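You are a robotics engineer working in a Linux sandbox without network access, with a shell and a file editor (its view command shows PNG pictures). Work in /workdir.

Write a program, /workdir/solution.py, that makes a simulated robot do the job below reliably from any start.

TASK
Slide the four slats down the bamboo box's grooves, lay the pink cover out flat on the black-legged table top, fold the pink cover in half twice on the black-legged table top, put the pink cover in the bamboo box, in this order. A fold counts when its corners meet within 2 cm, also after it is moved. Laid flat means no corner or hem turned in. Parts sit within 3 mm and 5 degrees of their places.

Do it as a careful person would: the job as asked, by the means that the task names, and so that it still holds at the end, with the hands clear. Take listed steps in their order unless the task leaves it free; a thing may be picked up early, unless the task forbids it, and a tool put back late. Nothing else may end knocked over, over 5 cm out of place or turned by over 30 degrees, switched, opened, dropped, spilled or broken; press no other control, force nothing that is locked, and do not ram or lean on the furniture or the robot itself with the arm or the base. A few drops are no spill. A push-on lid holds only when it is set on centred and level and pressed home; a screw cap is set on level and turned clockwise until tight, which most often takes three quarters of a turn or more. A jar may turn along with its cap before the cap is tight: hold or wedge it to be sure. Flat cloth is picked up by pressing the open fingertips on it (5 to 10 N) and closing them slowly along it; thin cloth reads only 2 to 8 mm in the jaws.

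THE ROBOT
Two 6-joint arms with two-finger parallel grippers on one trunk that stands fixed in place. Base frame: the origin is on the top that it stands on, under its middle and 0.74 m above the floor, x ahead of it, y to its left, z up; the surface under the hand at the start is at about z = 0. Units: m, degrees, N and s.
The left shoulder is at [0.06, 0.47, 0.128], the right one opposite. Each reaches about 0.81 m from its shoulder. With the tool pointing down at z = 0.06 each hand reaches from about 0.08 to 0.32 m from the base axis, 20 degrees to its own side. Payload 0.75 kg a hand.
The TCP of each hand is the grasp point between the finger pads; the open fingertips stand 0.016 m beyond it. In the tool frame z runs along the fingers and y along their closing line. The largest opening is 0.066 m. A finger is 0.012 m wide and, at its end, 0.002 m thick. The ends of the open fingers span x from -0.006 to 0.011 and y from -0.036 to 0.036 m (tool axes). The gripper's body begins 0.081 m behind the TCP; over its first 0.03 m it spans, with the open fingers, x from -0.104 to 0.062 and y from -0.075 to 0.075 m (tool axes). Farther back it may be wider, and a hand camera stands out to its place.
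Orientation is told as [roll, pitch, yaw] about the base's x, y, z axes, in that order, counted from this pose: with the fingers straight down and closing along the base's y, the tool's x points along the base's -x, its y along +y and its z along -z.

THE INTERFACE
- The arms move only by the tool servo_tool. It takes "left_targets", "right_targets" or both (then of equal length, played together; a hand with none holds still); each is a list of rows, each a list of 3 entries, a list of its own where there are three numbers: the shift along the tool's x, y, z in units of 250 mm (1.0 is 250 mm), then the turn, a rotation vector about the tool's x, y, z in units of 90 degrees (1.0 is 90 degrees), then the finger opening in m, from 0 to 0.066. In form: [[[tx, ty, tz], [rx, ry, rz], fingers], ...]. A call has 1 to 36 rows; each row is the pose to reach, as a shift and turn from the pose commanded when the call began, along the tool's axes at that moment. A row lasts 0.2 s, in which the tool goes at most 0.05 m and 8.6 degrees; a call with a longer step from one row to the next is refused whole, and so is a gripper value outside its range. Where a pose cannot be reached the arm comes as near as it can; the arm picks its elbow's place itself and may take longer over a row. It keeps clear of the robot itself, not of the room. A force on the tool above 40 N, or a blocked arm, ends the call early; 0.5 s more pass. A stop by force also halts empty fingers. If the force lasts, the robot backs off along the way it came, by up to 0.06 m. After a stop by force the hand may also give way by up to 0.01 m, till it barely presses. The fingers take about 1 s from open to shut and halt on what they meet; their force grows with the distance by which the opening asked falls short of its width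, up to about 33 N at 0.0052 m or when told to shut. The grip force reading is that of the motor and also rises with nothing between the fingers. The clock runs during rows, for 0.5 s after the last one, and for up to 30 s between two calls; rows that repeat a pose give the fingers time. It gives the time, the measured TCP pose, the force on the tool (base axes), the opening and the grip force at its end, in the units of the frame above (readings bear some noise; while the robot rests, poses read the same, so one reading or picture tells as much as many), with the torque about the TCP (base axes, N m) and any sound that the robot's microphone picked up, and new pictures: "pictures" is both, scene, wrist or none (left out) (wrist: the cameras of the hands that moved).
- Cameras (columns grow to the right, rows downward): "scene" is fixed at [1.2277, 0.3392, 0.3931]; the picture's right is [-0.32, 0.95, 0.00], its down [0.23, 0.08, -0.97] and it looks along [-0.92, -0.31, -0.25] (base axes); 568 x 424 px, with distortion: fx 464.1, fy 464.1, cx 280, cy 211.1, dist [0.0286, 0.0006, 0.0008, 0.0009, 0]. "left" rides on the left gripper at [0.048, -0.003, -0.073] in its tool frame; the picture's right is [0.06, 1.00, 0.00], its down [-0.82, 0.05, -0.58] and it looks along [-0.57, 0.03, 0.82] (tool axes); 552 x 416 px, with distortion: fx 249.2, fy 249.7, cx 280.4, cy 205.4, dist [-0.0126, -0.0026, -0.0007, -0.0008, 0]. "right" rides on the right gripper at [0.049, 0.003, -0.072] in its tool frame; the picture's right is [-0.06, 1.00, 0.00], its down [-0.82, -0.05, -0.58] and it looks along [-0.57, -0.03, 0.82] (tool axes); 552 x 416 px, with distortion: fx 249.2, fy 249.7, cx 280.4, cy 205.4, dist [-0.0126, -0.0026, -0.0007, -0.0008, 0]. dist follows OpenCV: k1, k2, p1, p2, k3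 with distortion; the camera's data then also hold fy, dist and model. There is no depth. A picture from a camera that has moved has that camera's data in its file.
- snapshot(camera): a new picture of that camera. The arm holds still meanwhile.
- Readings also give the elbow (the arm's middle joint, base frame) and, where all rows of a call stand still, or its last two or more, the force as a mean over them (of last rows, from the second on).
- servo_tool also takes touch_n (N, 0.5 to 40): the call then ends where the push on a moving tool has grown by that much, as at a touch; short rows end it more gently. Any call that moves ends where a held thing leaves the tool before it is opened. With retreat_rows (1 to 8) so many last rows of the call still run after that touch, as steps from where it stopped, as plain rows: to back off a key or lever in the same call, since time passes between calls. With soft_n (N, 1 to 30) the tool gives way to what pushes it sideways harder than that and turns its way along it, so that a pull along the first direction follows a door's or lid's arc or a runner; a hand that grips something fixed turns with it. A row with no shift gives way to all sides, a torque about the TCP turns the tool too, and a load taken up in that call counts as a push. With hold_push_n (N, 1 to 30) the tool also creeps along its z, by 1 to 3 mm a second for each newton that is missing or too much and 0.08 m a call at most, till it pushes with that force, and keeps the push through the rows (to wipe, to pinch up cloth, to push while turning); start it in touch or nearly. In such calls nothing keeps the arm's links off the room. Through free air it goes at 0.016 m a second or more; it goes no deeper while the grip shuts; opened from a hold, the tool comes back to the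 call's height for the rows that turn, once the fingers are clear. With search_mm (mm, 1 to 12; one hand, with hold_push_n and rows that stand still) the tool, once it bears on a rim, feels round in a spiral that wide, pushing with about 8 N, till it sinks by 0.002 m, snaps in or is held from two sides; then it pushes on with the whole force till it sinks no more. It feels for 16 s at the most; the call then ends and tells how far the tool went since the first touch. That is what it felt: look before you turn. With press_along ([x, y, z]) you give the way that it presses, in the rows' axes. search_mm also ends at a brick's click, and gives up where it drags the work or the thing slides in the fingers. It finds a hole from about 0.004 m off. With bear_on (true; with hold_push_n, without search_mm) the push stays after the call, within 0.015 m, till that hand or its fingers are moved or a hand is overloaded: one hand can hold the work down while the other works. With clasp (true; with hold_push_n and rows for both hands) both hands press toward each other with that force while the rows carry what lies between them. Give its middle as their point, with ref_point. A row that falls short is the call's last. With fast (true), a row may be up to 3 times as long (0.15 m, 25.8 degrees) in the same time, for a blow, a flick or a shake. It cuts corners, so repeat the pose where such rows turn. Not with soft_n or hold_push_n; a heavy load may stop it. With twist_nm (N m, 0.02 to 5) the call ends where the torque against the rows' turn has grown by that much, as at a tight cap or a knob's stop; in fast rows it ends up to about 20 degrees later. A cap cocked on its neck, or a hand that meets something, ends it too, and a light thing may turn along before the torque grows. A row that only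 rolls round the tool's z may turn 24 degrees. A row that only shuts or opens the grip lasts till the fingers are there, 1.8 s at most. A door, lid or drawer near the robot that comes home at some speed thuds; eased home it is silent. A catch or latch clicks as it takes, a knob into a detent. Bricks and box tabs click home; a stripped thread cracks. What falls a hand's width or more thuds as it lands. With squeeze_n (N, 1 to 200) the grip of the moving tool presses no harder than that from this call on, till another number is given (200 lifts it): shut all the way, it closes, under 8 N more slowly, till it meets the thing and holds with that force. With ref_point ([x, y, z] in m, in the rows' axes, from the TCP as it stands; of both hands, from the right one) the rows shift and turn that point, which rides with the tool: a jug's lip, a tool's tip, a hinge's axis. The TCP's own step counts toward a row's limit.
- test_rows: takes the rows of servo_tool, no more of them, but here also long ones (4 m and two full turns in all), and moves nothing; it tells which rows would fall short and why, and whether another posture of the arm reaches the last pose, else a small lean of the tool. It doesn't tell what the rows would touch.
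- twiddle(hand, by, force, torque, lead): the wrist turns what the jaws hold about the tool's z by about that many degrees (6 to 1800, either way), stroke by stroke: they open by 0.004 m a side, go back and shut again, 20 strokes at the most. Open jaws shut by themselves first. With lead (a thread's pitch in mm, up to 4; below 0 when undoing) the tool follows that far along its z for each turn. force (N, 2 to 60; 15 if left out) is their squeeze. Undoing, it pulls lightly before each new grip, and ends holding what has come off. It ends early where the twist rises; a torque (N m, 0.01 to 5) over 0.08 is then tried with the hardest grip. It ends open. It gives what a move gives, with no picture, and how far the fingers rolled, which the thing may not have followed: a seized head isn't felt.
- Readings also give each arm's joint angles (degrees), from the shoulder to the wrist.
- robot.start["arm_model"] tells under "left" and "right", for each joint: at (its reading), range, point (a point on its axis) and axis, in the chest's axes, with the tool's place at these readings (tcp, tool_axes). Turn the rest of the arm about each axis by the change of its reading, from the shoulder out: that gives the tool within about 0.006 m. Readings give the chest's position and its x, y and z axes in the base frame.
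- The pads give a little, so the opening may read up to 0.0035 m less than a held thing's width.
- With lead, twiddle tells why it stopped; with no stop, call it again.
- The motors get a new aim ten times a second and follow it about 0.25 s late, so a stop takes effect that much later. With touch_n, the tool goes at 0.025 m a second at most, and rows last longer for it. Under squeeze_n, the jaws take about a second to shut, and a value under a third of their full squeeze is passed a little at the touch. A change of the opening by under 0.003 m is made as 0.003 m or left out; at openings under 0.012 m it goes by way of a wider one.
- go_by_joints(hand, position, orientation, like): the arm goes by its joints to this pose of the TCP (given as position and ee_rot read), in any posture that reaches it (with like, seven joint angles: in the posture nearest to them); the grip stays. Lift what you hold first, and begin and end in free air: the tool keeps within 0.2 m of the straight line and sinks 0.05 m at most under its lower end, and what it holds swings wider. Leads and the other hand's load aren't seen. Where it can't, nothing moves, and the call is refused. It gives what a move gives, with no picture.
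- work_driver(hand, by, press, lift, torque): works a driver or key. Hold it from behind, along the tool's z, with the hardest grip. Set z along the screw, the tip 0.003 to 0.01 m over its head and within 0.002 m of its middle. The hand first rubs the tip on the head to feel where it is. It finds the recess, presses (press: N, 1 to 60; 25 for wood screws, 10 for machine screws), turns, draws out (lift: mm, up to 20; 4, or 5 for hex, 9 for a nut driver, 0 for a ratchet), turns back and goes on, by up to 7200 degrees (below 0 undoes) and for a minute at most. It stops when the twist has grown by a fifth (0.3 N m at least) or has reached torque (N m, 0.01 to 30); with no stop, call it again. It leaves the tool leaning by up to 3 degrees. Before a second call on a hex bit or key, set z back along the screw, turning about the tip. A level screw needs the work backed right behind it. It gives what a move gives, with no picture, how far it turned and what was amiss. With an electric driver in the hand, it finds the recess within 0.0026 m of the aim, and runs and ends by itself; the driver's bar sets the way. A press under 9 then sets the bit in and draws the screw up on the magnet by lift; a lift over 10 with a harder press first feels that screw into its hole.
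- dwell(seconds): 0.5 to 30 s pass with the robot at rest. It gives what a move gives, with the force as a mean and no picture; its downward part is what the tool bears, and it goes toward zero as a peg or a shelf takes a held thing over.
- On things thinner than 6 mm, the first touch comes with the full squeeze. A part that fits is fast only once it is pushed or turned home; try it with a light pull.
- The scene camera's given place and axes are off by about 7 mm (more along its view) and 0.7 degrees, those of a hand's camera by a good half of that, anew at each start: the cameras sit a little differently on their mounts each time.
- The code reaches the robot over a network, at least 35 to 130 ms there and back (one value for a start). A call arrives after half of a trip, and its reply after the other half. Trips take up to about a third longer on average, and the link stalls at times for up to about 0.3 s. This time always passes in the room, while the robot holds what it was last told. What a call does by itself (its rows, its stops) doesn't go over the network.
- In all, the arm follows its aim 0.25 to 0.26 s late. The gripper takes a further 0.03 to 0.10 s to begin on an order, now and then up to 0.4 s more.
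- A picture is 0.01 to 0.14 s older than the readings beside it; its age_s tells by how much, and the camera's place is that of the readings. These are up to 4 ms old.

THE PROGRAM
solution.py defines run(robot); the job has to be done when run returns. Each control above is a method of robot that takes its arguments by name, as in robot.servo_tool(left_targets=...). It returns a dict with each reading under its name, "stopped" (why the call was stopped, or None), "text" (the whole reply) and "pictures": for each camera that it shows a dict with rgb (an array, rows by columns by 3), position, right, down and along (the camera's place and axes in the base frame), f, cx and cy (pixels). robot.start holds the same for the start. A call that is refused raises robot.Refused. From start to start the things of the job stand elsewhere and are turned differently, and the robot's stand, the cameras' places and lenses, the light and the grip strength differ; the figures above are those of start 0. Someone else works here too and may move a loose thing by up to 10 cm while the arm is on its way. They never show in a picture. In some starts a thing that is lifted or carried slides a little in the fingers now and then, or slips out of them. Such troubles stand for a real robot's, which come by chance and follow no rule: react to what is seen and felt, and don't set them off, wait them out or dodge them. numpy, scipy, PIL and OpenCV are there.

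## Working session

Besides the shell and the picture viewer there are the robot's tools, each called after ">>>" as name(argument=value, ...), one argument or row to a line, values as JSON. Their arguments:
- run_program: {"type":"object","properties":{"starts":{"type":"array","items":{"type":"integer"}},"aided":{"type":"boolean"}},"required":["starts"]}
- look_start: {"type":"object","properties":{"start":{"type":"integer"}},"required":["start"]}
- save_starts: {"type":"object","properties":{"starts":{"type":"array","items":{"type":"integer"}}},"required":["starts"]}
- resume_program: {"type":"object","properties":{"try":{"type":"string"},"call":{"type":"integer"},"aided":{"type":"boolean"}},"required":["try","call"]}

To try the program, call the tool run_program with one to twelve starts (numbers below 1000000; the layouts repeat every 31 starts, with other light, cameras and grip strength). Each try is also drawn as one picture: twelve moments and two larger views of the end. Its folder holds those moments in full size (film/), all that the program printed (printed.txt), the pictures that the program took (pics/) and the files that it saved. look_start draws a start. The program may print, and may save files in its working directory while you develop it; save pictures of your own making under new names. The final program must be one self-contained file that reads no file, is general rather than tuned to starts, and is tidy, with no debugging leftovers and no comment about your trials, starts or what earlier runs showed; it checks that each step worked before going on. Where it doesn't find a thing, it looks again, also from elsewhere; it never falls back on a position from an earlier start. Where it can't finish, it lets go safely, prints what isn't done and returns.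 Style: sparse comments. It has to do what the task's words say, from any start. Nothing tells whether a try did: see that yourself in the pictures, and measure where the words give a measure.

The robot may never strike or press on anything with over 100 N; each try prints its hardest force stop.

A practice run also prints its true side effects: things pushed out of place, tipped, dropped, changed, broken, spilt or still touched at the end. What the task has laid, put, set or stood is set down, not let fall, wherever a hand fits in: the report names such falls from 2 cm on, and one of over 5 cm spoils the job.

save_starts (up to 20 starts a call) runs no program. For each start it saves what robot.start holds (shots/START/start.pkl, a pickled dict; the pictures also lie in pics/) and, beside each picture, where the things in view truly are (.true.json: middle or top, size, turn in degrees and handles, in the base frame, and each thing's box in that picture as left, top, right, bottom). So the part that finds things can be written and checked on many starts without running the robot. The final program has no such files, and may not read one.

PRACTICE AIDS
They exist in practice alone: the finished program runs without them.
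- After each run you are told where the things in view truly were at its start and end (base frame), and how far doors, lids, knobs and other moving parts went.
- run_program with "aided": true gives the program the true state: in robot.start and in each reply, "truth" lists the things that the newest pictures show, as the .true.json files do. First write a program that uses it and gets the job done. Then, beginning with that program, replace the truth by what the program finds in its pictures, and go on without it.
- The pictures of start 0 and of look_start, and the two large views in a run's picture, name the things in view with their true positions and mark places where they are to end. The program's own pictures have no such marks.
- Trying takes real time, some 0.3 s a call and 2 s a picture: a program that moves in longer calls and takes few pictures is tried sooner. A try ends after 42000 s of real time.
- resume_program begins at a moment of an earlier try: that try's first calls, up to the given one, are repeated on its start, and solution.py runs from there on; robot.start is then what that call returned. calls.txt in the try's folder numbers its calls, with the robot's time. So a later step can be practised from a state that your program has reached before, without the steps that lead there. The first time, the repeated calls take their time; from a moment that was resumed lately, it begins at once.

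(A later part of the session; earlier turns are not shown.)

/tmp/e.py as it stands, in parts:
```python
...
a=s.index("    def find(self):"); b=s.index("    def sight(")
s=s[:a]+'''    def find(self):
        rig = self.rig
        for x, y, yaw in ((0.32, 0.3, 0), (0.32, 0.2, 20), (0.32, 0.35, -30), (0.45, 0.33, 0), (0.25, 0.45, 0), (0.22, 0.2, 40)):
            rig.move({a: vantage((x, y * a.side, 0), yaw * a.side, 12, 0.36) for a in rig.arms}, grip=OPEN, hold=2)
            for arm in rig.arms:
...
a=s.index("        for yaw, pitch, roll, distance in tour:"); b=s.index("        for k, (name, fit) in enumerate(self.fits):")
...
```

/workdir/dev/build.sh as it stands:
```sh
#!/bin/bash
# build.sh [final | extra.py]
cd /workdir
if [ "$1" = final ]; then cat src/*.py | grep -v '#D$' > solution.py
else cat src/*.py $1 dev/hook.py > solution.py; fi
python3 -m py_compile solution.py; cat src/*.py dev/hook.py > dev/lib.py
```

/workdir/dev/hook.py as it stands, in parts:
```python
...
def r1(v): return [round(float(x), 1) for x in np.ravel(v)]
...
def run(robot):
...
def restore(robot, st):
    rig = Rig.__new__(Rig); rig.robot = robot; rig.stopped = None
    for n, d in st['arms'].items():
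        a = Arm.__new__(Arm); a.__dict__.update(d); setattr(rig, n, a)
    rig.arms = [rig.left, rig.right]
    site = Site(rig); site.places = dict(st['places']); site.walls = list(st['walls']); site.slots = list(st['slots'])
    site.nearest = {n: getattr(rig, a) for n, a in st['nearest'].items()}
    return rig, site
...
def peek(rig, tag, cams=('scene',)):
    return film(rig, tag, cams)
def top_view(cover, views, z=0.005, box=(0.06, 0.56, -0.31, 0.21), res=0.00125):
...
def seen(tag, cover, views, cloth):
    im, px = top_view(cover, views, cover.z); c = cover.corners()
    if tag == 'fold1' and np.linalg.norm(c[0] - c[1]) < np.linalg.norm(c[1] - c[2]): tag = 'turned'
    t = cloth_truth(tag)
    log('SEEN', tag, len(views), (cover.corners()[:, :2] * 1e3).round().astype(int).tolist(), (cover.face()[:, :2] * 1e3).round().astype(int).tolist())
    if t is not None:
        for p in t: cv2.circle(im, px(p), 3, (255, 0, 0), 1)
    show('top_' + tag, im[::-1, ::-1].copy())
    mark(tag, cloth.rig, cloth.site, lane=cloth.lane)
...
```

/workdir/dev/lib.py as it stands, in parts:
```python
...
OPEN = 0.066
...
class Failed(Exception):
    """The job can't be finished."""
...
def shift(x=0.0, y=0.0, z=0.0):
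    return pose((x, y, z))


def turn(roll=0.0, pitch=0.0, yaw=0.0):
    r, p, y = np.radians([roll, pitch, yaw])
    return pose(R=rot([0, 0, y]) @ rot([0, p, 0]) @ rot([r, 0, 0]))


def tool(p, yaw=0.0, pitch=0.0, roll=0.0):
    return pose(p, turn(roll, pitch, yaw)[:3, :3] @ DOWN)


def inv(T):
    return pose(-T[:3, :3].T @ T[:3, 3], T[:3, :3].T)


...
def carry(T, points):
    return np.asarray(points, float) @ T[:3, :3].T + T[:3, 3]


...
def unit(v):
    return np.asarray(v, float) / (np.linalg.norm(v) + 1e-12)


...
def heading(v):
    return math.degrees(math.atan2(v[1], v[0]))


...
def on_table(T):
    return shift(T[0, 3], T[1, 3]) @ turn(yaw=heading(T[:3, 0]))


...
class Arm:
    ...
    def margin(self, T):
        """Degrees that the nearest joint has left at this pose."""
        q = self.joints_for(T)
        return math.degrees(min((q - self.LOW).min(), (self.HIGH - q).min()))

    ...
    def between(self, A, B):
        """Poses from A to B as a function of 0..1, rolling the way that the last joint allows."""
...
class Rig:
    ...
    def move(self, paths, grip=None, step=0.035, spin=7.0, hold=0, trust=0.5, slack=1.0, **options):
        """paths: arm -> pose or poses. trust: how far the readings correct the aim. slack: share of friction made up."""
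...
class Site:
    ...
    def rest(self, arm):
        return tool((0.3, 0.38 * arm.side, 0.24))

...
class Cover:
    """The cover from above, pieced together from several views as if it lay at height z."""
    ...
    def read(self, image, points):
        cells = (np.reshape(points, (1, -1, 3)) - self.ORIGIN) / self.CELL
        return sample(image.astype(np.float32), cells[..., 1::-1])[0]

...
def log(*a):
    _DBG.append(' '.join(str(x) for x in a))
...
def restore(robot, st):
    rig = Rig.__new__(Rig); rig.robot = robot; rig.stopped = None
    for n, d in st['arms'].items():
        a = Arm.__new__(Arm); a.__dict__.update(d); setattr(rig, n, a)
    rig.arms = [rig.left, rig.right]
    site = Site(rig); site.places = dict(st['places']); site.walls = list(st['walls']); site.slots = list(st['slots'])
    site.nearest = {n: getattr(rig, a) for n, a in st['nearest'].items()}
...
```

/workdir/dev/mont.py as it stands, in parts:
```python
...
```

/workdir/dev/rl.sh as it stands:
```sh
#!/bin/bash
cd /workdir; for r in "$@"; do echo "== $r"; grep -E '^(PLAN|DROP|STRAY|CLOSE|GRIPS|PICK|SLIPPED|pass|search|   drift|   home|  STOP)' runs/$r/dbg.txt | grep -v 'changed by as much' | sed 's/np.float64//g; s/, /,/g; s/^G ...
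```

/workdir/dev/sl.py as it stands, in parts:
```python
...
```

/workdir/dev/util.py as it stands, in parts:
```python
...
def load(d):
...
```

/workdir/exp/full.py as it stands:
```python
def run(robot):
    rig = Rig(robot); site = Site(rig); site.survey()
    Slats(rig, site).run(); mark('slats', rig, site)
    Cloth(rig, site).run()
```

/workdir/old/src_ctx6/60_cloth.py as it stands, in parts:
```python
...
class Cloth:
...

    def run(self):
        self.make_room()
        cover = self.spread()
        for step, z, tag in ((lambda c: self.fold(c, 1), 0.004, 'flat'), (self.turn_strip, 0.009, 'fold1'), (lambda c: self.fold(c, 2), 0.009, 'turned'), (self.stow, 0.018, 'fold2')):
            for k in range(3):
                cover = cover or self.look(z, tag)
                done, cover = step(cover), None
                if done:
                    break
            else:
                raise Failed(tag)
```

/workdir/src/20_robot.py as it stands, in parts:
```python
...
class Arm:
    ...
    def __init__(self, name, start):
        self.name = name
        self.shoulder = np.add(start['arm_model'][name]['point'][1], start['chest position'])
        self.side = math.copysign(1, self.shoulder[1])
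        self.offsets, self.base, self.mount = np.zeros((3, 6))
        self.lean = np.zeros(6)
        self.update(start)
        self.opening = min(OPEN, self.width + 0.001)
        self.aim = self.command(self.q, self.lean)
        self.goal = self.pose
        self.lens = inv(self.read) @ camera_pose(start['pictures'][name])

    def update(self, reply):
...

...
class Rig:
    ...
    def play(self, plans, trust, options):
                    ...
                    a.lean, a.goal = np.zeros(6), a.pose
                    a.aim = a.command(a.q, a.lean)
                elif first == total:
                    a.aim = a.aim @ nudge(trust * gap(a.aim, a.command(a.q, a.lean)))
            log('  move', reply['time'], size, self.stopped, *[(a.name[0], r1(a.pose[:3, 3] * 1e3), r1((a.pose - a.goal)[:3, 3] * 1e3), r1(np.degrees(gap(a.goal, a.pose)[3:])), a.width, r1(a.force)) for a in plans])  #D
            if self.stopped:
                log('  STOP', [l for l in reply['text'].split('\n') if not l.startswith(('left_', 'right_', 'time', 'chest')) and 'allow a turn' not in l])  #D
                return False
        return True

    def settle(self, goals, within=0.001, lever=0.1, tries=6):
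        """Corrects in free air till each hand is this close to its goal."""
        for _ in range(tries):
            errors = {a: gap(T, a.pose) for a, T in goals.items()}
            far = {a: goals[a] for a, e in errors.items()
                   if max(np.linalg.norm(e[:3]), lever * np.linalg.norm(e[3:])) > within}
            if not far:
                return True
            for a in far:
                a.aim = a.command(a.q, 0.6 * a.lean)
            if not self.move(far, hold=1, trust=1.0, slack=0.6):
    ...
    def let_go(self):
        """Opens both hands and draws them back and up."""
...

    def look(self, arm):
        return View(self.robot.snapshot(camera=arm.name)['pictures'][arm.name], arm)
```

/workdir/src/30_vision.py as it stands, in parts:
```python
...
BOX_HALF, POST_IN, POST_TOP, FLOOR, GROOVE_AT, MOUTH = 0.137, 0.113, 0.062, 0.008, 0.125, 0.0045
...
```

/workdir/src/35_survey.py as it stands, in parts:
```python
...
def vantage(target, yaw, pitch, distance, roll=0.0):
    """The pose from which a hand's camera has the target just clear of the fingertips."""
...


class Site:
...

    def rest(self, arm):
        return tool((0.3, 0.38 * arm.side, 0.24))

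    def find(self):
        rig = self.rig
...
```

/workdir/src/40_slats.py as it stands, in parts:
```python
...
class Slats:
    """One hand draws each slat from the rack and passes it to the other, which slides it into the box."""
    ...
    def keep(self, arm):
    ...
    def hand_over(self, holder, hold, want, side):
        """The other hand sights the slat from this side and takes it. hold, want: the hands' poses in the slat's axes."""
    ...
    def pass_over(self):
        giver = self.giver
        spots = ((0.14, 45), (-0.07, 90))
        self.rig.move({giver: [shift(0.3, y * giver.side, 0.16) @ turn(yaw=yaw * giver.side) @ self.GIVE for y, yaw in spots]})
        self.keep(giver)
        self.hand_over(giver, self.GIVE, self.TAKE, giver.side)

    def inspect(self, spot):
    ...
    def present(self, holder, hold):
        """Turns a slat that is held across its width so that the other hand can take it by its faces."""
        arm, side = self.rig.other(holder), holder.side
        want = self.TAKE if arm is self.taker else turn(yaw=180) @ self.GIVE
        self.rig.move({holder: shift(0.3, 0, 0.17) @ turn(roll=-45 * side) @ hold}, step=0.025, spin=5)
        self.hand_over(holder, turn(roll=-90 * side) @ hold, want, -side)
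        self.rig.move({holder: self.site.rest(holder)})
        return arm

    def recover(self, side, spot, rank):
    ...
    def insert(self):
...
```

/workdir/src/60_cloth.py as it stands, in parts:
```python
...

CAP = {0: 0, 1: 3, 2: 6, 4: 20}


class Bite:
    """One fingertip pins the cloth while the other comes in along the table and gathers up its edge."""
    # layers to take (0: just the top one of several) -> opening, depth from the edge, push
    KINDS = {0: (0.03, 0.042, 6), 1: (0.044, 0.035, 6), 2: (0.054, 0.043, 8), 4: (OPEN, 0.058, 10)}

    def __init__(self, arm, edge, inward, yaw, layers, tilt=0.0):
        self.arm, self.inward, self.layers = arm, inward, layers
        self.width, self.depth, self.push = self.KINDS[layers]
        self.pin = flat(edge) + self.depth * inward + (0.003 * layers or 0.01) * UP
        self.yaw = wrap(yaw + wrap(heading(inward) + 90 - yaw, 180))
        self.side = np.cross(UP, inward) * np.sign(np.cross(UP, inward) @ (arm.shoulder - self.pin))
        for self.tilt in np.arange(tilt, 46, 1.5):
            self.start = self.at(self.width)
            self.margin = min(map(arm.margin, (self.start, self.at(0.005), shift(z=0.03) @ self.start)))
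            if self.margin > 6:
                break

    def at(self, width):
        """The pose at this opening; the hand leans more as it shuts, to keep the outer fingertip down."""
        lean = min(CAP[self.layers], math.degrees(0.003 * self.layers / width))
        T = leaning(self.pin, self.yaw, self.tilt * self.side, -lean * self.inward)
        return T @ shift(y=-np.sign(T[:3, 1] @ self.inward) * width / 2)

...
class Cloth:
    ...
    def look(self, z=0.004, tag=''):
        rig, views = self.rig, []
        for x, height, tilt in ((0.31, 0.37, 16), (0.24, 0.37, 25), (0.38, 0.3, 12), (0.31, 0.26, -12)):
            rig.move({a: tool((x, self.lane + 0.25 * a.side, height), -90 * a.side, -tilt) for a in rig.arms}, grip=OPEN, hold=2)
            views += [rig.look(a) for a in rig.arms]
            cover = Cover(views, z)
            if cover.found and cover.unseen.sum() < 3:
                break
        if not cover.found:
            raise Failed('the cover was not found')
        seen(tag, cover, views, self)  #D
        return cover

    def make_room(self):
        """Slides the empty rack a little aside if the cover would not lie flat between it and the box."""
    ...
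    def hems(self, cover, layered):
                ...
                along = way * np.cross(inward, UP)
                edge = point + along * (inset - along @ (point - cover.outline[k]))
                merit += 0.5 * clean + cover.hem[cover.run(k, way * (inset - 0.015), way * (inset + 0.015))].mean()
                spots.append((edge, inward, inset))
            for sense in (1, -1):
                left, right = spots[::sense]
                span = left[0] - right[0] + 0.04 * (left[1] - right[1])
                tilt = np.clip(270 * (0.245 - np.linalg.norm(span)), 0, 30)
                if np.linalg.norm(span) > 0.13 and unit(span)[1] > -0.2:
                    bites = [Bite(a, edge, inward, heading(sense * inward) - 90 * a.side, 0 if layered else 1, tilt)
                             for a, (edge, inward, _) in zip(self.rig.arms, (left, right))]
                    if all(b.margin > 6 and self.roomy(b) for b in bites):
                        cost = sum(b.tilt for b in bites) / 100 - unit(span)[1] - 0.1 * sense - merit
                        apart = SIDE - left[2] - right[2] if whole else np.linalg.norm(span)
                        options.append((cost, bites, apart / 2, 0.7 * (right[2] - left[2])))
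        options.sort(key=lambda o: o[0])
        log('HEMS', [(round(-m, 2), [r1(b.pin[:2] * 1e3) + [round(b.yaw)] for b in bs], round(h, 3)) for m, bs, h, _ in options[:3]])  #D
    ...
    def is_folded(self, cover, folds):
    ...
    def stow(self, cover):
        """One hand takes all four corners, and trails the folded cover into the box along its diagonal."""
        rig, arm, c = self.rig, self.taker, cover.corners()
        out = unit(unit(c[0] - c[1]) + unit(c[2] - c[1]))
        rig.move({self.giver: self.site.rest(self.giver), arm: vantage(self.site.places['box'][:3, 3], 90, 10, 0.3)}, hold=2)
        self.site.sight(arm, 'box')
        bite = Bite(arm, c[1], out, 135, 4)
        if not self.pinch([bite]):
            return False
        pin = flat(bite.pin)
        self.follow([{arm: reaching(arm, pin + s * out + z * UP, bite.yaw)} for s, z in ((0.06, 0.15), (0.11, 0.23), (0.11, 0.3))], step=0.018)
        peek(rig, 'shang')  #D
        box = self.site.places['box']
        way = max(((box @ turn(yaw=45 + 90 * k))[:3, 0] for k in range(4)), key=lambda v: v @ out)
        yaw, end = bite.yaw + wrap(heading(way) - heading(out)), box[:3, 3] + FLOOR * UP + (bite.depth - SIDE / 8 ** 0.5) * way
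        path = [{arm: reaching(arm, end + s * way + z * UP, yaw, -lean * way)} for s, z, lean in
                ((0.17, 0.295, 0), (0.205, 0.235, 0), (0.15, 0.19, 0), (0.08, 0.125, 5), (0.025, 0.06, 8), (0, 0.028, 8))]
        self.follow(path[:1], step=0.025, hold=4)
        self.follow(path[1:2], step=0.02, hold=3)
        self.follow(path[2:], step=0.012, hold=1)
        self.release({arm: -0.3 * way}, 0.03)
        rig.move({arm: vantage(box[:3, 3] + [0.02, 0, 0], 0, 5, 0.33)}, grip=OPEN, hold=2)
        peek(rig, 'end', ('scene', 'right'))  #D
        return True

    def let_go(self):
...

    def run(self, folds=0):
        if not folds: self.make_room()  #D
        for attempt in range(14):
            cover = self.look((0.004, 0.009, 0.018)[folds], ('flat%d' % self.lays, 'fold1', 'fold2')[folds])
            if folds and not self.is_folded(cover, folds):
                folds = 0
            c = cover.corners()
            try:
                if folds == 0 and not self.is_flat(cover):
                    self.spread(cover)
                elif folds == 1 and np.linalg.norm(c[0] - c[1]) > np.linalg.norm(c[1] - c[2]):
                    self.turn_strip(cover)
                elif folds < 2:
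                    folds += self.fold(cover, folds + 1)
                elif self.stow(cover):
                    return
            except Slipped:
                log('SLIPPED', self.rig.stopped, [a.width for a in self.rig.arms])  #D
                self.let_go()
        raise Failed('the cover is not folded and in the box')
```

>>> run_program(
  starts=[1,2,3,4,7,8],
  aided=true,
)

```text
start 1: the program ran to its end; ended at 674 s after 380 calls; force stops 0; side effects: none; picture: runs/047_start1/film.png
truly, at the start (base frame, m): side slat middle [0.386, 0.354, 0.034], turned -4.0 degrees; side slat middle [0.383, 0.304, 0.034], turned -4.0 degrees; side slat middle [0.379, 0.254, 0.034], turned -4.0 degrees; side slat middle [0.376, 0.204, 0.034], turned -4.0 degrees; pink cover middle [0.355, -0.059, 0.021], its own corners [[0.281, 0.054, 0.04], [0.318, -0.106, 0.003], [0.369, -0.193, 0.003], [0.449, 0.079, 0.01]], 32% lying open; black-legged table top top [0.29, -0.05, 0.0], turned -90.0 degrees; bamboo box top [0.305, -0.4, 0.009], turned 0.0 degrees; bamboo box middle [0.305, -0.4, 0.031], turned -90.0 degrees; yellow t-shirt middle [0.594, -0.5, 0.035], its own corners (two of the hem, then the upper outer ends) [[0.513, -0.495, 0.002], [0.589, -0.477, 0.001], [0.61, -0.598, 0.001], [0.533, -0.427, 0.003]], the middle of its top edge [0.686, -0.552, 0.002], 17% lying open; slat insert middle [0.381, 0.279, 0.012], turned -94.0 degrees
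truly, at the end (base frame, m): side slat middle [0.308, -0.284, 0.035], turned 179.0 degrees; side slat middle [0.18, -0.405, 0.035], turned -91.0 degrees; side slat middle [0.43, -0.412, 0.035], turned -91.0 degrees; side slat middle [0.302, -0.534, 0.035], turned 179.0 degrees; pink cover middle [0.355, -0.059, 0.02], its own corners [[0.283, 0.064, 0.021], [0.319, -0.106, 0.003], [0.369, -0.194, 0.003], [0.449, 0.079, 0.01]], 33% lying open; bamboo box top [0.305, -0.409, 0.009], turned -1.0 degrees; bamboo box middle [0.305, -0.409, 0.031], turned -91.0 degrees; yellow t-shirt middle [0.594, -0.5, 0.035], its own corners (two of the hem, then the upper outer ends) [[0.513, -0.495, 0.002], [0.589, -0.477, 0.001], [0.61, -0.598, 0.001], [0.533, -0.427, 0.003]], the middle of its top edge [0.686, -0.552, 0.002], 17% lying open

start 2: the program ran to its end; ended at 808 s after 447 calls; force stops 0; side effects: cb side3 was dropped, not set down; cb side2 was dropped, not set down; cb side1 was dropped, not set down; picture: runs/047_start2/film.png
truly, at the start (base frame, m): side slat middle [0.296, 0.347, 0.034], turned 19.0 degrees; side slat middle [0.313, 0.3, 0.034], turned 19.0 degrees; side slat middle [0.329, 0.252, 0.034], turned 19.0 degrees; side slat middle [0.345, 0.205, 0.034], turned 19.0 degrees; pink cover middle [0.355, -0.059, 0.021], its own corners [[0.281, 0.054, 0.04], [0.318, -0.106, 0.003], [0.369, -0.193, 0.003], [0.449, 0.079, 0.01]], 32% lying open; black-legged table top top [0.29, -0.05, 0.0], turned -90.0 degrees; bamboo box top [0.305, -0.4, 0.009], turned 0.0 degrees; slat insert middle [0.321, 0.276, 0.012], turned -71.0 degrees; bamboo box middle [0.305, -0.4, 0.031], turned -90.0 degrees; yellow t-shirt middle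 [0.594, -0.5, 0.035], its own corners (two of the hem, then the upper outer ends) [[0.513, -0.495, 0.002], [0.589, -0.477, 0.001], [0.61, -0.598, 0.001], [0.533, -0.427, 0.003]], the middle of its top edge [0.686, -0.552, 0.002], 17% lying open
truly, at the end (base frame, m): side slat middle [0.32, -0.273, 0.035], turned 178.0 degrees; side slat middle [0.44, -0.402, 0.035], turned -92.0 degrees; side slat middle [0.191, -0.394, 0.035], turned -92.0 degrees; side slat middle [0.312, -0.523, 0.035], turned 178.0 degrees; pink cover middle [0.354, -0.059, 0.019], its own corners [[0.278, 0.078, 0.004], [0.326, -0.101, 0.003], [0.375, -0.201, 0.003], [0.449, 0.079, 0.01]], 34% lying open; bamboo box top [0.315, -0.398, 0.009], turned -2.0 degrees; bamboo box middle [0.315, -0.398, 0.031], turned -92.0 degrees; yellow t-shirt middle [0.594, -0.5, 0.035], its own corners (two of the hem, then the upper outer ends) [[0.513, -0.495, 0.002], [0.589, -0.477, 0.001], [0.61, -0.598, 0.001], [0.533, -0.427, 0.003]], the middle of its top edge [0.686, -0.552, 0.002], 17% lying open

start 3: the program ran to its end; ended at 708 s after 396 calls; force stops 0; side effects: none; picture: runs/047_start3/film.png
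truly, at the start (base frame, m): side slat middle [0.319, 0.346, 0.034], turned -3.0 degrees; side slat middle [0.317, 0.296, 0.034], turned -3.0 degrees; side slat middle [0.314, 0.246, 0.034], turned -3.0 degrees; side slat middle [0.312, 0.196, 0.034], turned -3.0 degrees; pink cover middle [0.355, -0.059, 0.021], its own corners [[0.281, 0.054, 0.04], [0.318, -0.106, 0.003], [0.369, -0.193, 0.003], [0.449, 0.079, 0.01]], 32% lying open; black-legged table top top [0.29, -0.05, 0.0], turned -90.0 degrees; bamboo box top [0.305, -0.4, 0.009], turned 0.0 degrees; slat insert middle [0.316, 0.271, 0.012], turned -93.0 degrees; bamboo box middle [0.305, -0.4, 0.031], turned -90.0 degrees; yellow t-shirt middle [0.594, -0.5, 0.035], its own corners (two of the hem, then the upper outer ends) [[0.513, -0.495, 0.002], [0.589, -0.477, 0.001], [0.61, -0.598, 0.001], [0.533, -0.427, 0.003]], the middle of its top edge [0.686, -0.552, 0.002], 17% lying open
truly, at the end (base frame, m): side slat middle [0.297, -0.28, 0.035], turned -179.0 degrees; side slat middle [0.424, -0.401, 0.035], turned 91.0 degrees; side slat middle [0.174, -0.407, 0.035], turned -89.0 degrees; side slat middle [0.302, -0.529, 0.035], turned -179.0 degrees; pink cover middle [0.353, -0.061, 0.019], its own corners [[0.281, 0.055, 0.039], [0.323, -0.103, 0.003], [0.38, -0.207, 0.003], [0.449, 0.078, 0.01]], 33% lying open; bamboo box top [0.3, -0.405, 0.009], turned 1.0 degrees; bamboo box middle [0.3, -0.405, 0.031], turned -89.0 degrees; yellow t-shirt middle [0.594, -0.5, 0.035], its own corners (two of the hem, then the upper outer ends) [[0.513, -0.495, 0.002], [0.589, -0.477, 0.001], [0.61, -0.598, 0.001], [0.533, -0.427, 0.003]], the middle of its top edge [0.686, -0.552, 0.002], 17% lying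 open

start 4: the program ran to its end; ended at 735 s after 417 calls; force stops 0; side effects: none; picture: runs/047_start4/film.png
truly, at the start (base frame, m): side slat middle [0.367, 0.349, 0.034], turned -6.0 degrees; side slat middle [0.361, 0.299, 0.034], turned -6.0 degrees; side slat middle [0.356, 0.249, 0.034], turned -6.0 degrees; side slat middle [0.351, 0.2, 0.034], turned -6.0 degrees; pink cover middle [0.355, -0.059, 0.021], its own corners [[0.281, 0.054, 0.04], [0.318, -0.106, 0.003], [0.369, -0.193, 0.003], [0.449, 0.079, 0.01]], 32% lying open; black-legged table top top [0.29, -0.05, 0.0], turned -90.0 degrees; bamboo box top [0.305, -0.4, 0.009], turned 0.0 degrees; slat insert middle [0.359, 0.274, 0.012], turned -96.0 degrees; bamboo box middle [0.305, -0.4, 0.031], turned -90.0 degrees; yellow t-shirt middle [0.594, -0.5, 0.035], its own corners (two of the hem, then the upper outer ends) [[0.513, -0.495, 0.002], [0.589, -0.477, 0.001], [0.61, -0.598, 0.001], [0.533, -0.427, 0.003]], the middle of its top edge [0.686, -0.552, 0.002], 17% lying open
truly, at the end (base frame, m):

start 7: the program ran to its end; ended at 738 s after 399 calls; force stops 0; side effects: none; picture: runs/047_start7/film.png
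truly, at the start (base frame, m): side slat middle [0.324, 0.357, 0.034], turned -5.0 degrees; side slat middle [0.32, 0.308, 0.034], turned -5.0 degrees; side slat middle [0.316, 0.258, 0.034], turned -5.0 degrees; side slat middle [0.312, 0.208, 0.034], turned -5.0 degrees; pink cover middle [0.355, -0.059, 0.021], its own corners [[0.281, 0.054, 0.04], [0.318, -0.106, 0.003], [0.369, -0.193, 0.003], [0.449, 0.079, 0.01]], 32% lying open; bamboo box top [0.305, -0.4, 0.009], turned 0.0 degrees; bamboo box middle [0.305, -0.4, 0.031], turned -90.0 degrees; yellow t-shirt middle [0.594, -0.5, 0.035], its own corners (two of the hem, then the upper outer ends) [[0.513, -0.495, 0.002], [0.589, -0.477, 0.001], [0.61, -0.598, 0.001], [0.533, -0.427, 0.003]], the middle of its top edge [0.686, -0.552, 0.002], 17% lying open; slat insert middle [0.318, 0.283, 0.012], turned -95.0 degrees
truly, at the end (base frame, m):

start 8: the program ran to its end; ended at 766 s after 388 calls; force stops 0; side effects: none; picture: runs/047_start8/film.png
truly, at the start (base frame, m): side slat middle [0.313, 0.353, 0.034], turned 14.0 degrees; side slat middle [0.325, 0.304, 0.034], turned 14.0 degrees; side slat middle [0.336, 0.256, 0.034], turned 14.0 degrees; side slat middle [0.348, 0.207, 0.034], turned 14.0 degrees; pink cover middle [0.355, -0.059, 0.021], its own corners [[0.281, 0.054, 0.04], [0.318, -0.106, 0.003], [0.369, -0.193, 0.003], [0.449, 0.079, 0.01]], 32% lying open; bamboo box top [0.305, -0.4, 0.009], turned 0.0 degrees; slat insert middle [0.331, 0.28, 0.012], turned -76.0 degrees; bamboo box middle [0.305, -0.4, 0.031], turned -90.0 degrees; yellow t-shirt middle [0.594, -0.5, 0.035], its own corners (two of the hem, then the upper outer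 ends) [[0.513, -0.495, 0.002], [0.589, -0.477, 0.001], [0.61, -0.598, 0.001], [0.533, -0.427, 0.003]], the middle of its top edge [0.686, -0.552, 0.002], 17% lying open
truly, at the end (base frame, m): side slat middle [0.308, -0.27, 0.035], turned 0.0 degrees; side slat middle [0.183, -0.394, 0.035], turned -90.0 degrees; side slat middle [0.434, -0.394, 0.035], turned -90.0 degrees; side slat middle [0.308, -0.519, 0.035], turned 0.0 degrees; pink cover middle [0.341, -0.06, 0.018], its own corners [[0.288, 0.093, 0.004], [0.309, -0.103, 0.003], [0.325, -0.213, 0.003], [0.457, 0.073, 0.012]], 36% lying open; bamboo box top [0.308, -0.394, 0.009], turned 0.0 degrees; bamboo box middle [0.308, -0.394, 0.031], turned -90.0 degrees; yellow t-shirt middle [0.594, -0.5, 0.035], its own corners (two of the hem, then the upper outer ends) [[0.513, -0.495, 0.002], [0.589, -0.477, 0.001], [0.61, -0.598, 0.001], [0.533, -0.427, 0.003]], the middle of its top edge [0.686, -0.552, 0.002], 17% lying open
```

```bash
cd /workdir; dev/rl.sh 047_start{2,4,7} | cut -c1-700; python3 dev/sl.py 047_start2 | tail -1 | cut -c1-1500; grep -h "^sight left box" runs/047*/dbg.txt | awk '{print int($4*20)/20}' | sort | uniq -c | tr '\n' ' '
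```

```text
== 047_start2
PLAN 0|DROP left [302.2,22.6,175.5] 0.0|SLIPPED [0.0,0.0659]|CLOSE [0.81 0.6 0.95] [330.1,109.9,10.8] [([5.1,2.9,3.8],0.8,88,87)]|CLOSE [0.95 0.94 0.91 0.94] [329.5,108.8,8.8] [([4.5,1.8,1.8],0.0,86,87)]|G (-18.8),'l',0.066,(0.05)|PICK left 0.0511|pass 0.9 194 [-1.0,-2.6,0.0] [ 6.05 -0.84 1.54]| drift [0.9,-0.5] [0.2]| home [-2.0,-1.6] 1.0 75
PLAN 1|DROP left [299.8,25.1,175.9] 0.0|SLIPPED [0.0,0.0659]|CLOSE [0.95 0.79 0.98] [283.9,76.2,10.6] [([5.9,4.2,3.6],-0.1,81,83)]|G (-18.5),'l',0.066,(0.05)|PICK left 0.0511|pass 0.87 194 [-2.7,-4.5,0.1] [-0.86 0.84 1.13]| drift [-4.2,-4.9] [1.3]| home [1.2,-0.5] 0.85 114
PLAN 2|pass 0.89 194 [-1.1,1.6,-0.6] [ 1.28 -0.96 -0.23]|DROP right [437.6,-377.1,113.9] 0.0|SLIPPED [0.03,0.0]|CLOSE [0.4 0.31 0. 0.52] [283.4,-156.8,8.1] [([6.4,0.2,0.1],2.2,82,90)]|STRAY 2 [0. 0.89] [272.8,-162.7,51.2]|CLOSE [0.96 0.95 0.95 0.97] [282.9,-156.0,9.7] [([5.9,1.0,1.7],0.3,83,90)]|G (-17.4),'r',0.066,(0.08)|PICK right 0.0511|pass 0.87 194 [-1.4,2.7,-2.2] [-5.06 -0.39 -1.65]| STOP ['stops so far: 1','stopped in row 22 (left hand): the arm was blocked; the commanded pose is now the m| STOP ['right hand out of reach,approached as far as the arm can: row 16 (row 16: joint 5 at its end (1 is at|pass 0.81 141 [-0.7,-0.8,-7.7] [-0.07 2.59 0.6 ]| STOP ['right hand out of reach,approac
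PLAN 3|search rack 0.13 263 0.85 218 [-6.1,68.7,-0.2]|pass 0.94 194 [-1.3,1.2,0.5] [ 1.71 -0.8 -0.22]|DROP right [331.0,-273.8,109.4] 0.0|SLIPPED [0.0659,0.0]|CLOSE [0.85 0.88 0.82 0.95] [314.5,-272.7,62.6] [([6.5,1.3,1.6],-0.6,14,13)]|G (-19.5),'r',0.03,(-0.02)|PICK right 0.0052| drift [13.9,7.1] [-3.1]| home [-0.7,-0.3] 0.99 152|
== 047_start4
PLAN 2|pass 0.85 194 [0.2,1.4,0.1] [ 1.37 -0.08 0.3 ]|DROP right [322.6,-525.2,113.6] 0.0|SLIPPED [0.03,0.0]|CLOSE [0.89 0.53 0. 0. ] [301.9,-172.0,13.6] [([-0.1,-2.0,3.6],0.5,75,85)]|CLOSE [0.97 0.97 0.77 0.96] [300.5,-170.5,13.3] [([-1.5,-0.5,3.3],-0.5,80,85)]|G (-18.8),'r',0.066,(0.05)|PICK right 0.051|pass 0.89 194 [1.9,3.8,-1.6] [-3. -0.71 -1.04]|pass 0.45 194 [0.3,1.2,-8.3] [-0.3 -5.51 1.22]|pass 0.84 194 [-1.3,1.8,12.7] [1.29 5.94 0.09]| drift [0.2,-0.6] [0.2]| home [-2.3,-2.1] 1.0 75
PLAN 3|search rack 0.25 656 0.88 587 [-12.6,49.1,-0.5]|pass 0.85 194 [-0.8,1.4,1.6] [1.05 0.12 0.31]|DROP right [429.6,-380.2,110.6] 0.0|SLIPPED [0.0659,0.0]|CLOSE [0.2 0.8 0.83 0.94] [429.4,-396.9,60.5] [([0.4,0.1,-0.5],-0.3,13,13)]|G (-19.5),'r',0.03,(-0.02)|PICK right 0.0051| drift [6.3,0.8] [-1.5]| home [0.4,0.3] 0.62 144
PLAN 0|DROP left [300.5,25.3,177.9] 0.0|SLIPPED [0.0,0.0659]|CLOSE [0. 0.33 0.46] [333.9,236.5,46.9] [([-3.1,-10.5,19.9],-0.1,34,90)]|STRAY 2 [0.95 0. ] [336.9,252.6,48.5]|CLOSE [0.87 0.94 0.95 0.85] [335.4,248.1,27.3] [([-1.6,1.1,0.3],0.2,89,90)]|G (-19.0),'l',0.066,(0.05)|PICK left 0.051|pass 0.89 194 [-4.0,-1.0,0.6] [-1.61 0.18 -0.75]| drift [0.9,3.9] [-2.5]| home [-1.6,1.2] 0.83 112
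PLAN 1|DROP left [302.6,20.3,172.6] 0.0|SLIPPED [0.0,0.0659]|CLOSE [0.68 0.49 0.96] [303.0,113.1,28.6] [([-1.0,1.1,2.6],0.1,7,0)]|CLOSE [0.95 0.95 0.82 1. ] [301.5,112.9,30.5] [([-2.5,0.9,4.5],-0.3,5,0)]|G (-18.4),'l',0.03,(0.09)|PICK left 0.0049|pass 0.91 194 [-4.1,1.5,-5.3] [1.08 0.6 0.04]| drift [0.8,4.3] [-3.0]| home [-0.3,-0.2] 0.99 152|
== 047_start7
PLAN 3|pass 0.87 194 [0.7,1.4,-0.6] [ 0.89 -0.13 -0.33]|DROP right [325.1,-523.5,111.8] 0.0|SLIPPED [0.0659,0.0]|CLOSE [0.84 0.97 0.95 0.99] [304.9,-523.6,61.7] [([-2.1,1.4,0.7],-0.0,14,13)]|G (-19.6),'r',0.03,(-0.02)|PICK right 0.005| drift [1.3,-1.5] [0.3]| home [-1.5,-1.5] 0.69 75
PLAN 2|pass 0.91 194 [-2.0,1.5,1.9] [ 0.81 -0.35 -0.4 ]|DROP right [425.6,-377.9,117.1] 0.0|SLIPPED [0.0301,0.0]|CLOSE [0.63 0.4 0.05 0.43] [283.3,-181.6,7.8] [([-4.7,2.4,-0.2],2.6,85,88)]|STRAY 2 [0. 0.93] [281.4,-184.8,23.0]|CLOSE [0.97 0.96 0.93 0.98] [285.4,-184.1,9.6] [([-2.6,-0.1,1.6],0.2,86,88)]|G (-19.0),'r',0.066,(0.05)|PICK right 0.0515|pass 0.88 194 [-3.2,2.3,-4.2] [-4.14 0.36 -2.23]|pass 0.89 194 [-3.1,2.3,6.9] [ 0.61 2.4 -0.48]| drift [0.2,3.5] [1.2]| home [2.2,2.0] 0.68 152
PLAN 1|search rack 0.41 491 0.89 314 [-24.7,60.1,-0.4]|DROP left [299.8,21.8,177.4] 0.0|SLIPPED [0.0,0.0659]|CLOSE [0.25 0.55 0.85] [307.9,178.7,10.8] [([-2.1,0.7,2.8],-0.1,90,87)]|CLOSE [0.95 0.97 0.97 0.97] [307.2,178.1,9.1] [([-2.8,0.1,1.1],-0.4,88,87)]|G (-19.0),'l',0.066,(0.05)|PICK left 0.0512|pass 0.86 194 [-1.2,-1.9,-2.1] [ 4.02 -0.4 0.53]| drift [-1.0,7.2] [-0.2]| home [3.6,3.0] 0.64 152| home [1.5,3.1] 0.67 147
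PLAN 0|DROP left [300.8,23.3,179.5] 0.0|SLIPPED [0.0,0.0659]|CLOSE [0. 0.48 0.14] [307.4,243.5,53.4] [([-4.6,-13.5,26.4],1.3,33,90)]|STRAY 2 [0.94 0. ] [313.2,263.4,50.0]|CLOSE [0.91 0.96 0.94 0.97] [309.6,257.2,28.5] [([-2.4,0.2,1.5],-0.1,89,90)]|G (-18.9),'l',0.066,(0.05)|PICK left 0.0512|pass 0.9 194 [-1.0,-1.4,-1.1] [ 0.28 -0.1 0.26]|search box 0.54 979 0.54 979 [-0.3,0.1,-0.4]|search box 0.48 1060 0.49 1060 [0.5,0.5,0.8]| drift [-1.9,7.2] [-0.3]| home [0.5,0.6] 0.63 150|
P 0.94 18,16 1N s1,0 (-2/0)| 8,25 1N s-0,5 (-2/5)| 5,17 -2N s-0,5 (-2/3)| 5,-0 6N s-0,1.5 (-1/1)| 5,-1 -2N s-1,-2.5 (-2/1)| 4,2 -1N s-0,-5.5 (-2/1)| 3,2 -2N s-1,-8.5 (-2/1)| 25,18 -3N s-0,-1.5 (-2/1)| 6,17 1N s-1,-1.5 (-2/3)| -1,4 -1N s-0,-3 (-1/1)| -5,6 -1N s-1,-3.5 (-1/3)| -8,-3 -0N s-1,-2.5 (-1/1)| -9,-8 -2N s-0,-2 (-1/1)| -22,-24 2N s-1,-2 (-1/0)| STOP 'stops so far: 1', "stopped in row 17 (right hand): the force on the tool changed -52,-51 3N s-1,-2 (0/1)| home [-0.7, -0.3] 0.99 152 
      1 0.45       2 0.5       8 0.55      29 0.6      39 0.65      55 0.7     108 0.75      30 0.8 
```

```bash
cd /workdir && grep -v '^  snap\|^sight\|^   link' runs/047_start2/dbg.txt | grep -B4 -A3 'was blocked' | sed 's/np.float64//g; s/, /,/g' | cut -c1-190; grep -v '^  snap\|^sight\|^   link' runs/047_start2/dbg.txt | grep -B3 -A2 'PICK right 0.0052' | sed 's/np.float64//g; s/, /,/g' | cut -c1-190; python3 dev/mont.py /tmp/a.png 2 1 $(ls runs/047_start2/d_*picked*.png | tail -1) $(ls runs/046_start2/d_*picked*.png | tail -1)
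```

```text
  move 465.1 1 None ('l',[205.1,10.7,170.9],[-0.8,-0.7,-0.3],[-0.0,-0.1,-0.0],0.0052,[-0.3,-2.1,0.8])
  move 466.0 1 None ('r',[380.4,-6.8,174.2],[0.1,0.5,0.1],[0.2,-0.1,-0.3],0.0659,[-2.3,-1.3,-0.7])
  move 467.0 2 None ('r',[396.7,-47.4,215.0],[0.8,0.7,-0.3],[-0.2,-0.2,-0.1],0.0659,[-0.1,0.8,-1.8])
  move 469.6 10 None ('r',[298.2,-378.7,237.8],[-1.8,1.3,-2.2],[-0.4,0.1,-0.1],0.0659,[2.3,1.0,1.4])
  move 474.4 23 stopped in row 22 (left hand): the arm was blocked; the commanded pose is now the measured one ('l',[306.5,115.1,186.4],[0.0,0.0,0.0],[0.0,0.0,0.0],0.0052,[1.4,-2.4,2.8])
  STOP ['stops so far: 1','stopped in row 22 (left hand): the arm was blocked; the commanded pose is now the measured one']
  move 478.2 26 out of reach ('r',[208.7,9.6,201.3],[0.0,0.0,0.0],[0.0,0.0,0.0],0.0659,[0.6,-6.9,-0.9])
  STOP ['right hand out of reach,approached as far as the arm can: row 16 (row 16: joint 5 at its end (1 is at the shoulder); short by 0.004 m and 1.0 degrees)','stops so far: 1']
pass 0.81 141 [-0.7,-0.8,-7.7] [-0.07  2.59  0.6 ]
  move 725.1 19 None ('l',[299.6,379.8,236.5],[-0.4,-0.2,-3.5],[-0.3,0.5,-0.1],0.03,[3.6,-1.7,1.2]) ('r',[328.4,-270.5,109.6],[-0.5,-0.7,0.7],[0.2,0.1,0.2],0.0303,[0.2,0.7,1.0])
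  move 727.1 6 None ('r',[331.9,-272.6,78.6],[-0.3,-0.8,-0.5],[-0.2,-0.0,-0.2],0.0303,[-0.1,0.9,2.1])
  move 728.2 1 None ('r',[332.3,-273.5,76.7],[0.1,-1.6,-2.3],[0.3,0.0,0.2],0.0052,[0.9,0.9,3.9])
PICK right 0.0052
  move 730.2 7 None ('r',[331.5,-271.2,178.3],[-0.7,0.7,-0.7],[-0.1,-0.2,-0.6],0.0048,[0.4,0.8,-3.3])
TRUE picked [[278,78,4],[326,-101,3],[375,-201,3],[449,79,10]] 0.34 0.071 {}
```

View /tmp/a.png

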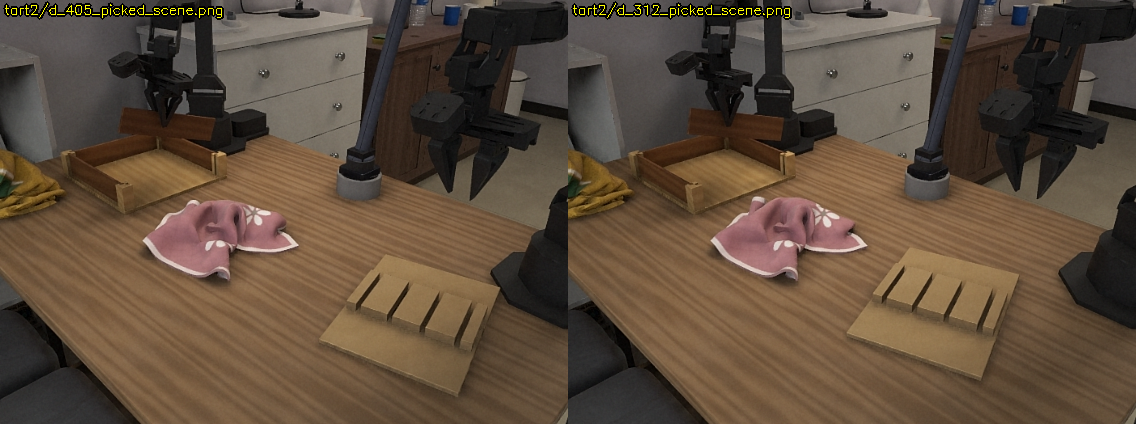

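```bash
cd /workdir && python3 - <<'E'
import pickle
L=pickle.load(open('runs/047_start2/log.pkl','rb'))
for i,(n,kw,r) in enumerate(L):
    if r.get('stopped') and 'blocked' in r['stopped']:
        for j in (i-1,i,i+1): print(j,L[j][2]['left_joint angles'],L[j][2]['left_position'],L[j][2]['left_ee_rot'],L[j][2]['left_elbow'])
        print(r['text'][:600])
E
```

```text
264 [77.4, 0.3, 0.0, 118.2, -51.3, 14.6, -52.9] [0.2026, 0.0103, 0.165] [51.1, 17.3, -166.8] [0.0728, 0.4101, 0.4279]
265 [47.7, -0.6, 0.0, 104.7, 22.3, 53.7, -17.2] [0.3012, 0.1138, 0.1822] [-16.3, -25.4, -51.4] [0.098, 0.4281, 0.429]
266 [47.8, -0.6, 0.0, 104.8, 22.4, 53.5, -17.4] [0.301, 0.1133, 0.182] [-16.3, -25.6, -51.5] [0.098, 0.4281, 0.429]
time: 474.4
left_position: [0.3012, 0.1138, 0.1822]
left_ee_rot: [-16.3, -25.4, -51.4]
left_wrist_force: [1.4, -2.4, 2.8]
left_torque: [0.16, 0.37, 0.06]
left_gripper_width: 0.0052
left_grip_force: 33.0
left_joint angles: [47.7, -0.6, 0.0, 104.7, 22.3, 53.7, -17.2]
left_elbow: [0.098, 0.4281, 0.429]
right_position: [0.2925, -0.385, 0.2381]
right_ee_rot: [-2.4, 1.6, -0.9]
right_wrist_force: [2.2, 1.0, 2.4]
right_torque: [-0.01, 0.15, 0.0]
right_gripper_width: 0.0659
right_grip_force: 0.0
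right_joint angles: [21.4, -19.5, 0.0, 108.2, -1.6, 93.8, 22.1]
right_elbow: [0.0189, -0.4861, 0.431]
left j
```

```bash
cd /workdir && python3 - <<'E'
import sys; sys.path.insert(0,'dev'); from ed import sub
sub('40_slats.py',
("""        giver = self.giver
        spots = ((0.14, 45), (-0.07, 90))
        self.rig.move({giver: [shift(0.3, y * giver.side, 0.16) @ turn(yaw=yaw * giver.side) @ self.GIVE for y, yaw in spots]})
        self.keep(giver)
        self.hand_over(giver, self.GIVE, self.TAKE, giver.side)
""","""        giver, plumb = self.giver, tool(self.GIVE[:3, 3])
        midway, spot = (shift(0.3, y * giver.side, 0.16) @ turn(yaw=yaw * giver.side) for y, yaw in ((0.14, 45), (-0.07, 90)))
        way, angle = giver.between(shift(z=0.16) @ on_table(giver.goal @ inv(self.GIVE)) @ plumb, midway @ plumb)
        path = [way(s) @ inv(plumb) for s in np.linspace(0, 1, 2 + int(angle / 30))[1:]]
        self.rig.move({giver: [T @ self.GIVE for T in path + [spot]]})
        self.keep(giver)
        self.hand_over(giver, self.GIVE, self.TAKE, giver.side)
"""),
("""        self.rig.move({holder: self.site.rest(holder)})
        return arm""","""        self.rig.move({holder: self.site.rest(holder)})
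        self.rig.move({arm: shift(0.3, 0, 0.17) @ want})
        return arm"""))
E
dev/build.sh exp/full.py; python3 - <<'E'
import sys,pickle; sys.path.insert(0,'/workdir/dev'); from lib import *
st=pickle.load(open('/workdir/runs/047_start2/marks.pkl','rb'))['survey']; rig,site=restore(None,st); g=rig.left; G=Slats.GIVE; plumb=tool(G[:3,3])
midway=shift(0.3,0.14,0.16)@turn(yaw=45)
way,angle=g.between(shift(0.3,0,0.16)@turn(yaw=180)@plumb,midway@plumb)
print(angle,[(round(heading((way(s)@inv(plumb))[:3,0])),round(g.margin(way(s)@inv(plumb)@G))) for s in np.linspace(0,1,12)], rig.right.margin(shift(0.3,0,0.17)@Slats.TAKE))
E
```

```text
225.0 [(180, 37), (-160, 30), (-139, 23), (-119, 17), (-98, 13), (-78, 11), (-57, 12), (-37, 14), (-16, 18), (4, 23), (25, 29), (45, 36)] 26.49672494466173
```

```bash
cd /workdir && python3 - <<'E'
import sys; sys.path.insert(0,'dev'); from ed import sub
sub('60_cloth.py',
("CAP = {0: 0, 1: 3, 2: 6, 4: 20}\n\n\n",""),
("""    # layers to take (0: just the top one of several) -> opening, depth from the edge, push
    KINDS = {0: (0.03, 0.042, 6), 1: (0.044, 0.035, 6), 2: (0.054, 0.043, 8), 4: (OPEN, 0.058, 10)}
""","""    # layers to take (0: just the top one of several) -> opening, depth from the edge, push, greatest lean
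    KINDS = {0: (0.03, 0.042, 6, 0), 1: (0.044, 0.035, 6, 3), 2: (0.054, 0.043, 8, 6), 4: (OPEN, 0.058, 10, 20)}
"""),
("self.width, self.depth, self.push = self.KINDS[layers]","self.width, self.depth, self.push, self.lean = self.KINDS[layers]"),
("min(CAP[self.layers], math","min(self.lean, math"),
("""        rig, views = self.rig, []
        for x, height, tilt in ((0.31, 0.37, 16), (0.24, 0.37, 25), (0.38, 0.3, 12), (0.31, 0.26, -12)):
            rig.move({a: tool((x, self.lane + 0.25 * a.side, height), -90 * a.side, -tilt) for a in rig.arms}, grip=OPEN, hold=2)
            views += [rig.look(a) for a in rig.arms]
            cover = Cover(views, z)
            if cover.found and cover.unseen.sum() < 3:
                break
        if not cover.found:
            raise Failed('the cover was not found')
""","""        rig, views, cover = self.rig, [], None
        for x, y, height, tilt in ((0.31, 0.25, 0.37, 16), (0.24, 0.25, 0.37, 25), (0.38, 0.25, 0.3, 12), (0.31, 0.25, 0.26, -12), (0.3, 0.4, 0.28, -12)):
            rig.move({a: tool((x, self.lane + y * a.side, height), -90 * a.side, -tilt) for a in rig.arms}, grip=OPEN, hold=2)
            if rig.stopped not in (None, 'out of reach'):
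                rig.park()
                continue
            views += [rig.look(a) for a in rig.arms]
            cover = Cover(views, z)
            if cover.found and cover.unseen.sum() < 3:
                break
        if not (cover and cover.found):
            raise Failed('the cover was not found')
"""),
("if np.linalg.norm(span) > 0.13 and unit(span)[1] > -0.2:","if np.linalg.norm(span) > 0.12 and unit(span)[1] > (-0.2 if np.linalg.norm(span) > 0.2 else 0.7):"),
("""        rig.move({arm: vantage(box[:3, 3] + [0.02, 0, 0], 0, 5, 0.33)}, grip=OPEN, hold=2)
        peek(rig, 'end', ('scene', 'right'))  #D
        return True
""","""        return True

    def is_stowed(self):
        rig, arm, box, views = self.rig, self.taker, self.site.places['box'], []
        for yaw, x in ((90, 0), (0, 0.02), (0, -0.03)):
            rig.move({arm: vantage(box[:3, 3] + [x, 0, 0.02], yaw, 5, 0.31)}, grip=OPEN, hold=2)
            views.append(rig.look(arm))
        cover = Cover(views, FLOOR + 0.018)
        seen('end', cover, views, self)  #D
        log('INBOX', r1(np.abs(carry(inv(box), cover.outline)[:, :2]).max(0) * 1e3), cover.unseen.sum())  #D
        return cover.found and np.abs(carry(inv(box), cover.outline)[:, :2]).max() < GROOVE_AT + 0.008 and self.is_folded(cover, 2)
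"""),
("""    def run(self, folds=0):
        if not folds: self.make_room()  #D
""","""    def run(self):
        self.make_room()
        self.finish(0)

    def finish(self, folds):
"""),
("""                elif self.stow(cover):
                    return
""","""                elif self.stow(cover):
                    return self.is_stowed()
"""))
sub('20_robot.py',
("""    def look(self, arm):""","""    def park(self):
        self.let_go()
        self.move({a: a.rest for a in self.arms})

    def look(self, arm):"""),
("""        self.offsets, self.base, self.mount = np.zeros((3, 6))
""","""        self.rest = tool((0.3, 0.38 * self.side, 0.24))
        self.offsets, self.base, self.mount = np.zeros((3, 6))
"""))
sub('35_survey.py',("""    def rest(self, arm):
        return tool((0.3, 0.38 * arm.side, 0.24))

""",""))
import re,glob
for p in glob.glob('src/*.py'):
    s=open(p).read()
    s=re.sub(r'(?:self\.site|site|self)\.rest\((rig\.other\(arm\)|[a-z_.]+)\)',r'\1.rest',s); open(p,'w').write(s)
s=open('dev/hook.py').read()
s=s.replace("a.__dict__.update(d); setattr","a.__dict__.update(d); a.rest = tool((0.3, 0.38 * a.side, 0.24)); setattr")
s=s.replace("im, px = top_view(cover, views, cover.z);","im, px = top_view(cover, views, cover.z, *([(0.06, 0.56, -0.62, -0.1)] if tag == 'end' else []));")
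open('dev/hook.py','w').write(s)
E
grep -n "\.rest" src/*.py | cut -c1-150; dev/build.sh exp/full.py; cat dev/fs.py
```

```text
src/20_robot.py:13:        self.rest = tool((0.3, 0.38 * self.side, 0.24))
src/20_robot.py:199:        self.move({a: a.rest for a in self.arms})
src/35_survey.py:95:        rig.move({a: a.rest for a in rig.arms})
src/35_survey.py:102:            rig.move({arm: arm.rest})
src/40_slats.py:88:        rig.move({arm: arm.rest})
src/40_slats.py:105:        rig.move({a: a.rest for a in rig.arms}, grip=OPEN)
src/40_slats.py:111:        rig.move({arm: arm.rest})
src/40_slats.py:166:        rig.move({rig.other(arm): rig.other(arm).rest, arm: [shift(z=0.08) @ T @ shift(z=-0.05), T @ shift(z=-0.03)]}, grip=openin
src/40_slats.py:185:        self.rig.move({holder: holder.rest})
src/60_cloth.py:272:        rig.move({self.giver: self.giver.rest, arm: vantage(self.site.places['box'][:3, 3], 90, 10, 0.3)}, hold=2)
"""fs.py RUNPREFIX: per start, fold offsets by truth (layers ordered bottom..top)"""
import sys,glob,re,ast,numpy as np,itertools
def rows(f):
    for l in open(f):
        l=l.replace('np.float64','')
        if l.startswith('TRUE'):
            m=re.match(r'TRUE (\S+) (\[\[.*\]\]) (\S+)',l); yield m[1],np.array(ast.literal_eval(m[2])),float(m[3])
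        elif l.startswith('PINCH'): yield 'P',[round(x[1]*1e3,1) for x in ast.literal_eval(l[6:])],0
for d in sorted(glob.glob(f'/workdir/runs/{sys.argv[1]}*'),key=lambda d:(d.split('/')[-1][:3],int(d.split('start')[1]))):
    out=[]; o=None; last=None
    for tag,c,op in rows(d+'/dbg.txt'):
        if tag=='P': out.append('p'+'/'.join(map(str,c))); continue
        if tag.startswith('flat'):
            m=c.mean(0); o=np.argsort([(np.degrees(np.arctan2(*(p-m)[1::-1]))-90)%360 for p in c])
            if op>0.5 or tag!='flat0': out.append(f'F{op}@{c[o[0],0]},{c[o[0],1]}')
        elif o is None: continue
        elif tag=='fold1': c=c[o]; out.append('| 1: L%d,%d R%d,%d'%(*(c[3]-c[0])[:2],*(c[2]-c[1])[:2]))
        elif tag=='turned': c=c[o]; out.append('| t: n%d,%d f%d,%d'%(*(c[3]-c[0])[:2],*(c[2]-c[1])[:2]))
        elif tag in('fold2','end','pat','fixed'):
            c=c[o][[0,3,2,1]]; e=c[1:]-c[0]; sp=max(np.linalg.norm((a-b)[:2]) for a,b in itertools.combinations(c,2))
            out.append(f'| {tag[0] if tag!="fold2" else 2}: '+' '.join('%d,%d'%tuple(x[:2]) for x in e)+f' z{e[2,2]} [{sp:.0f}]')
    print(d.split('/')[-1].replace('start',''),' '.join(out))
```

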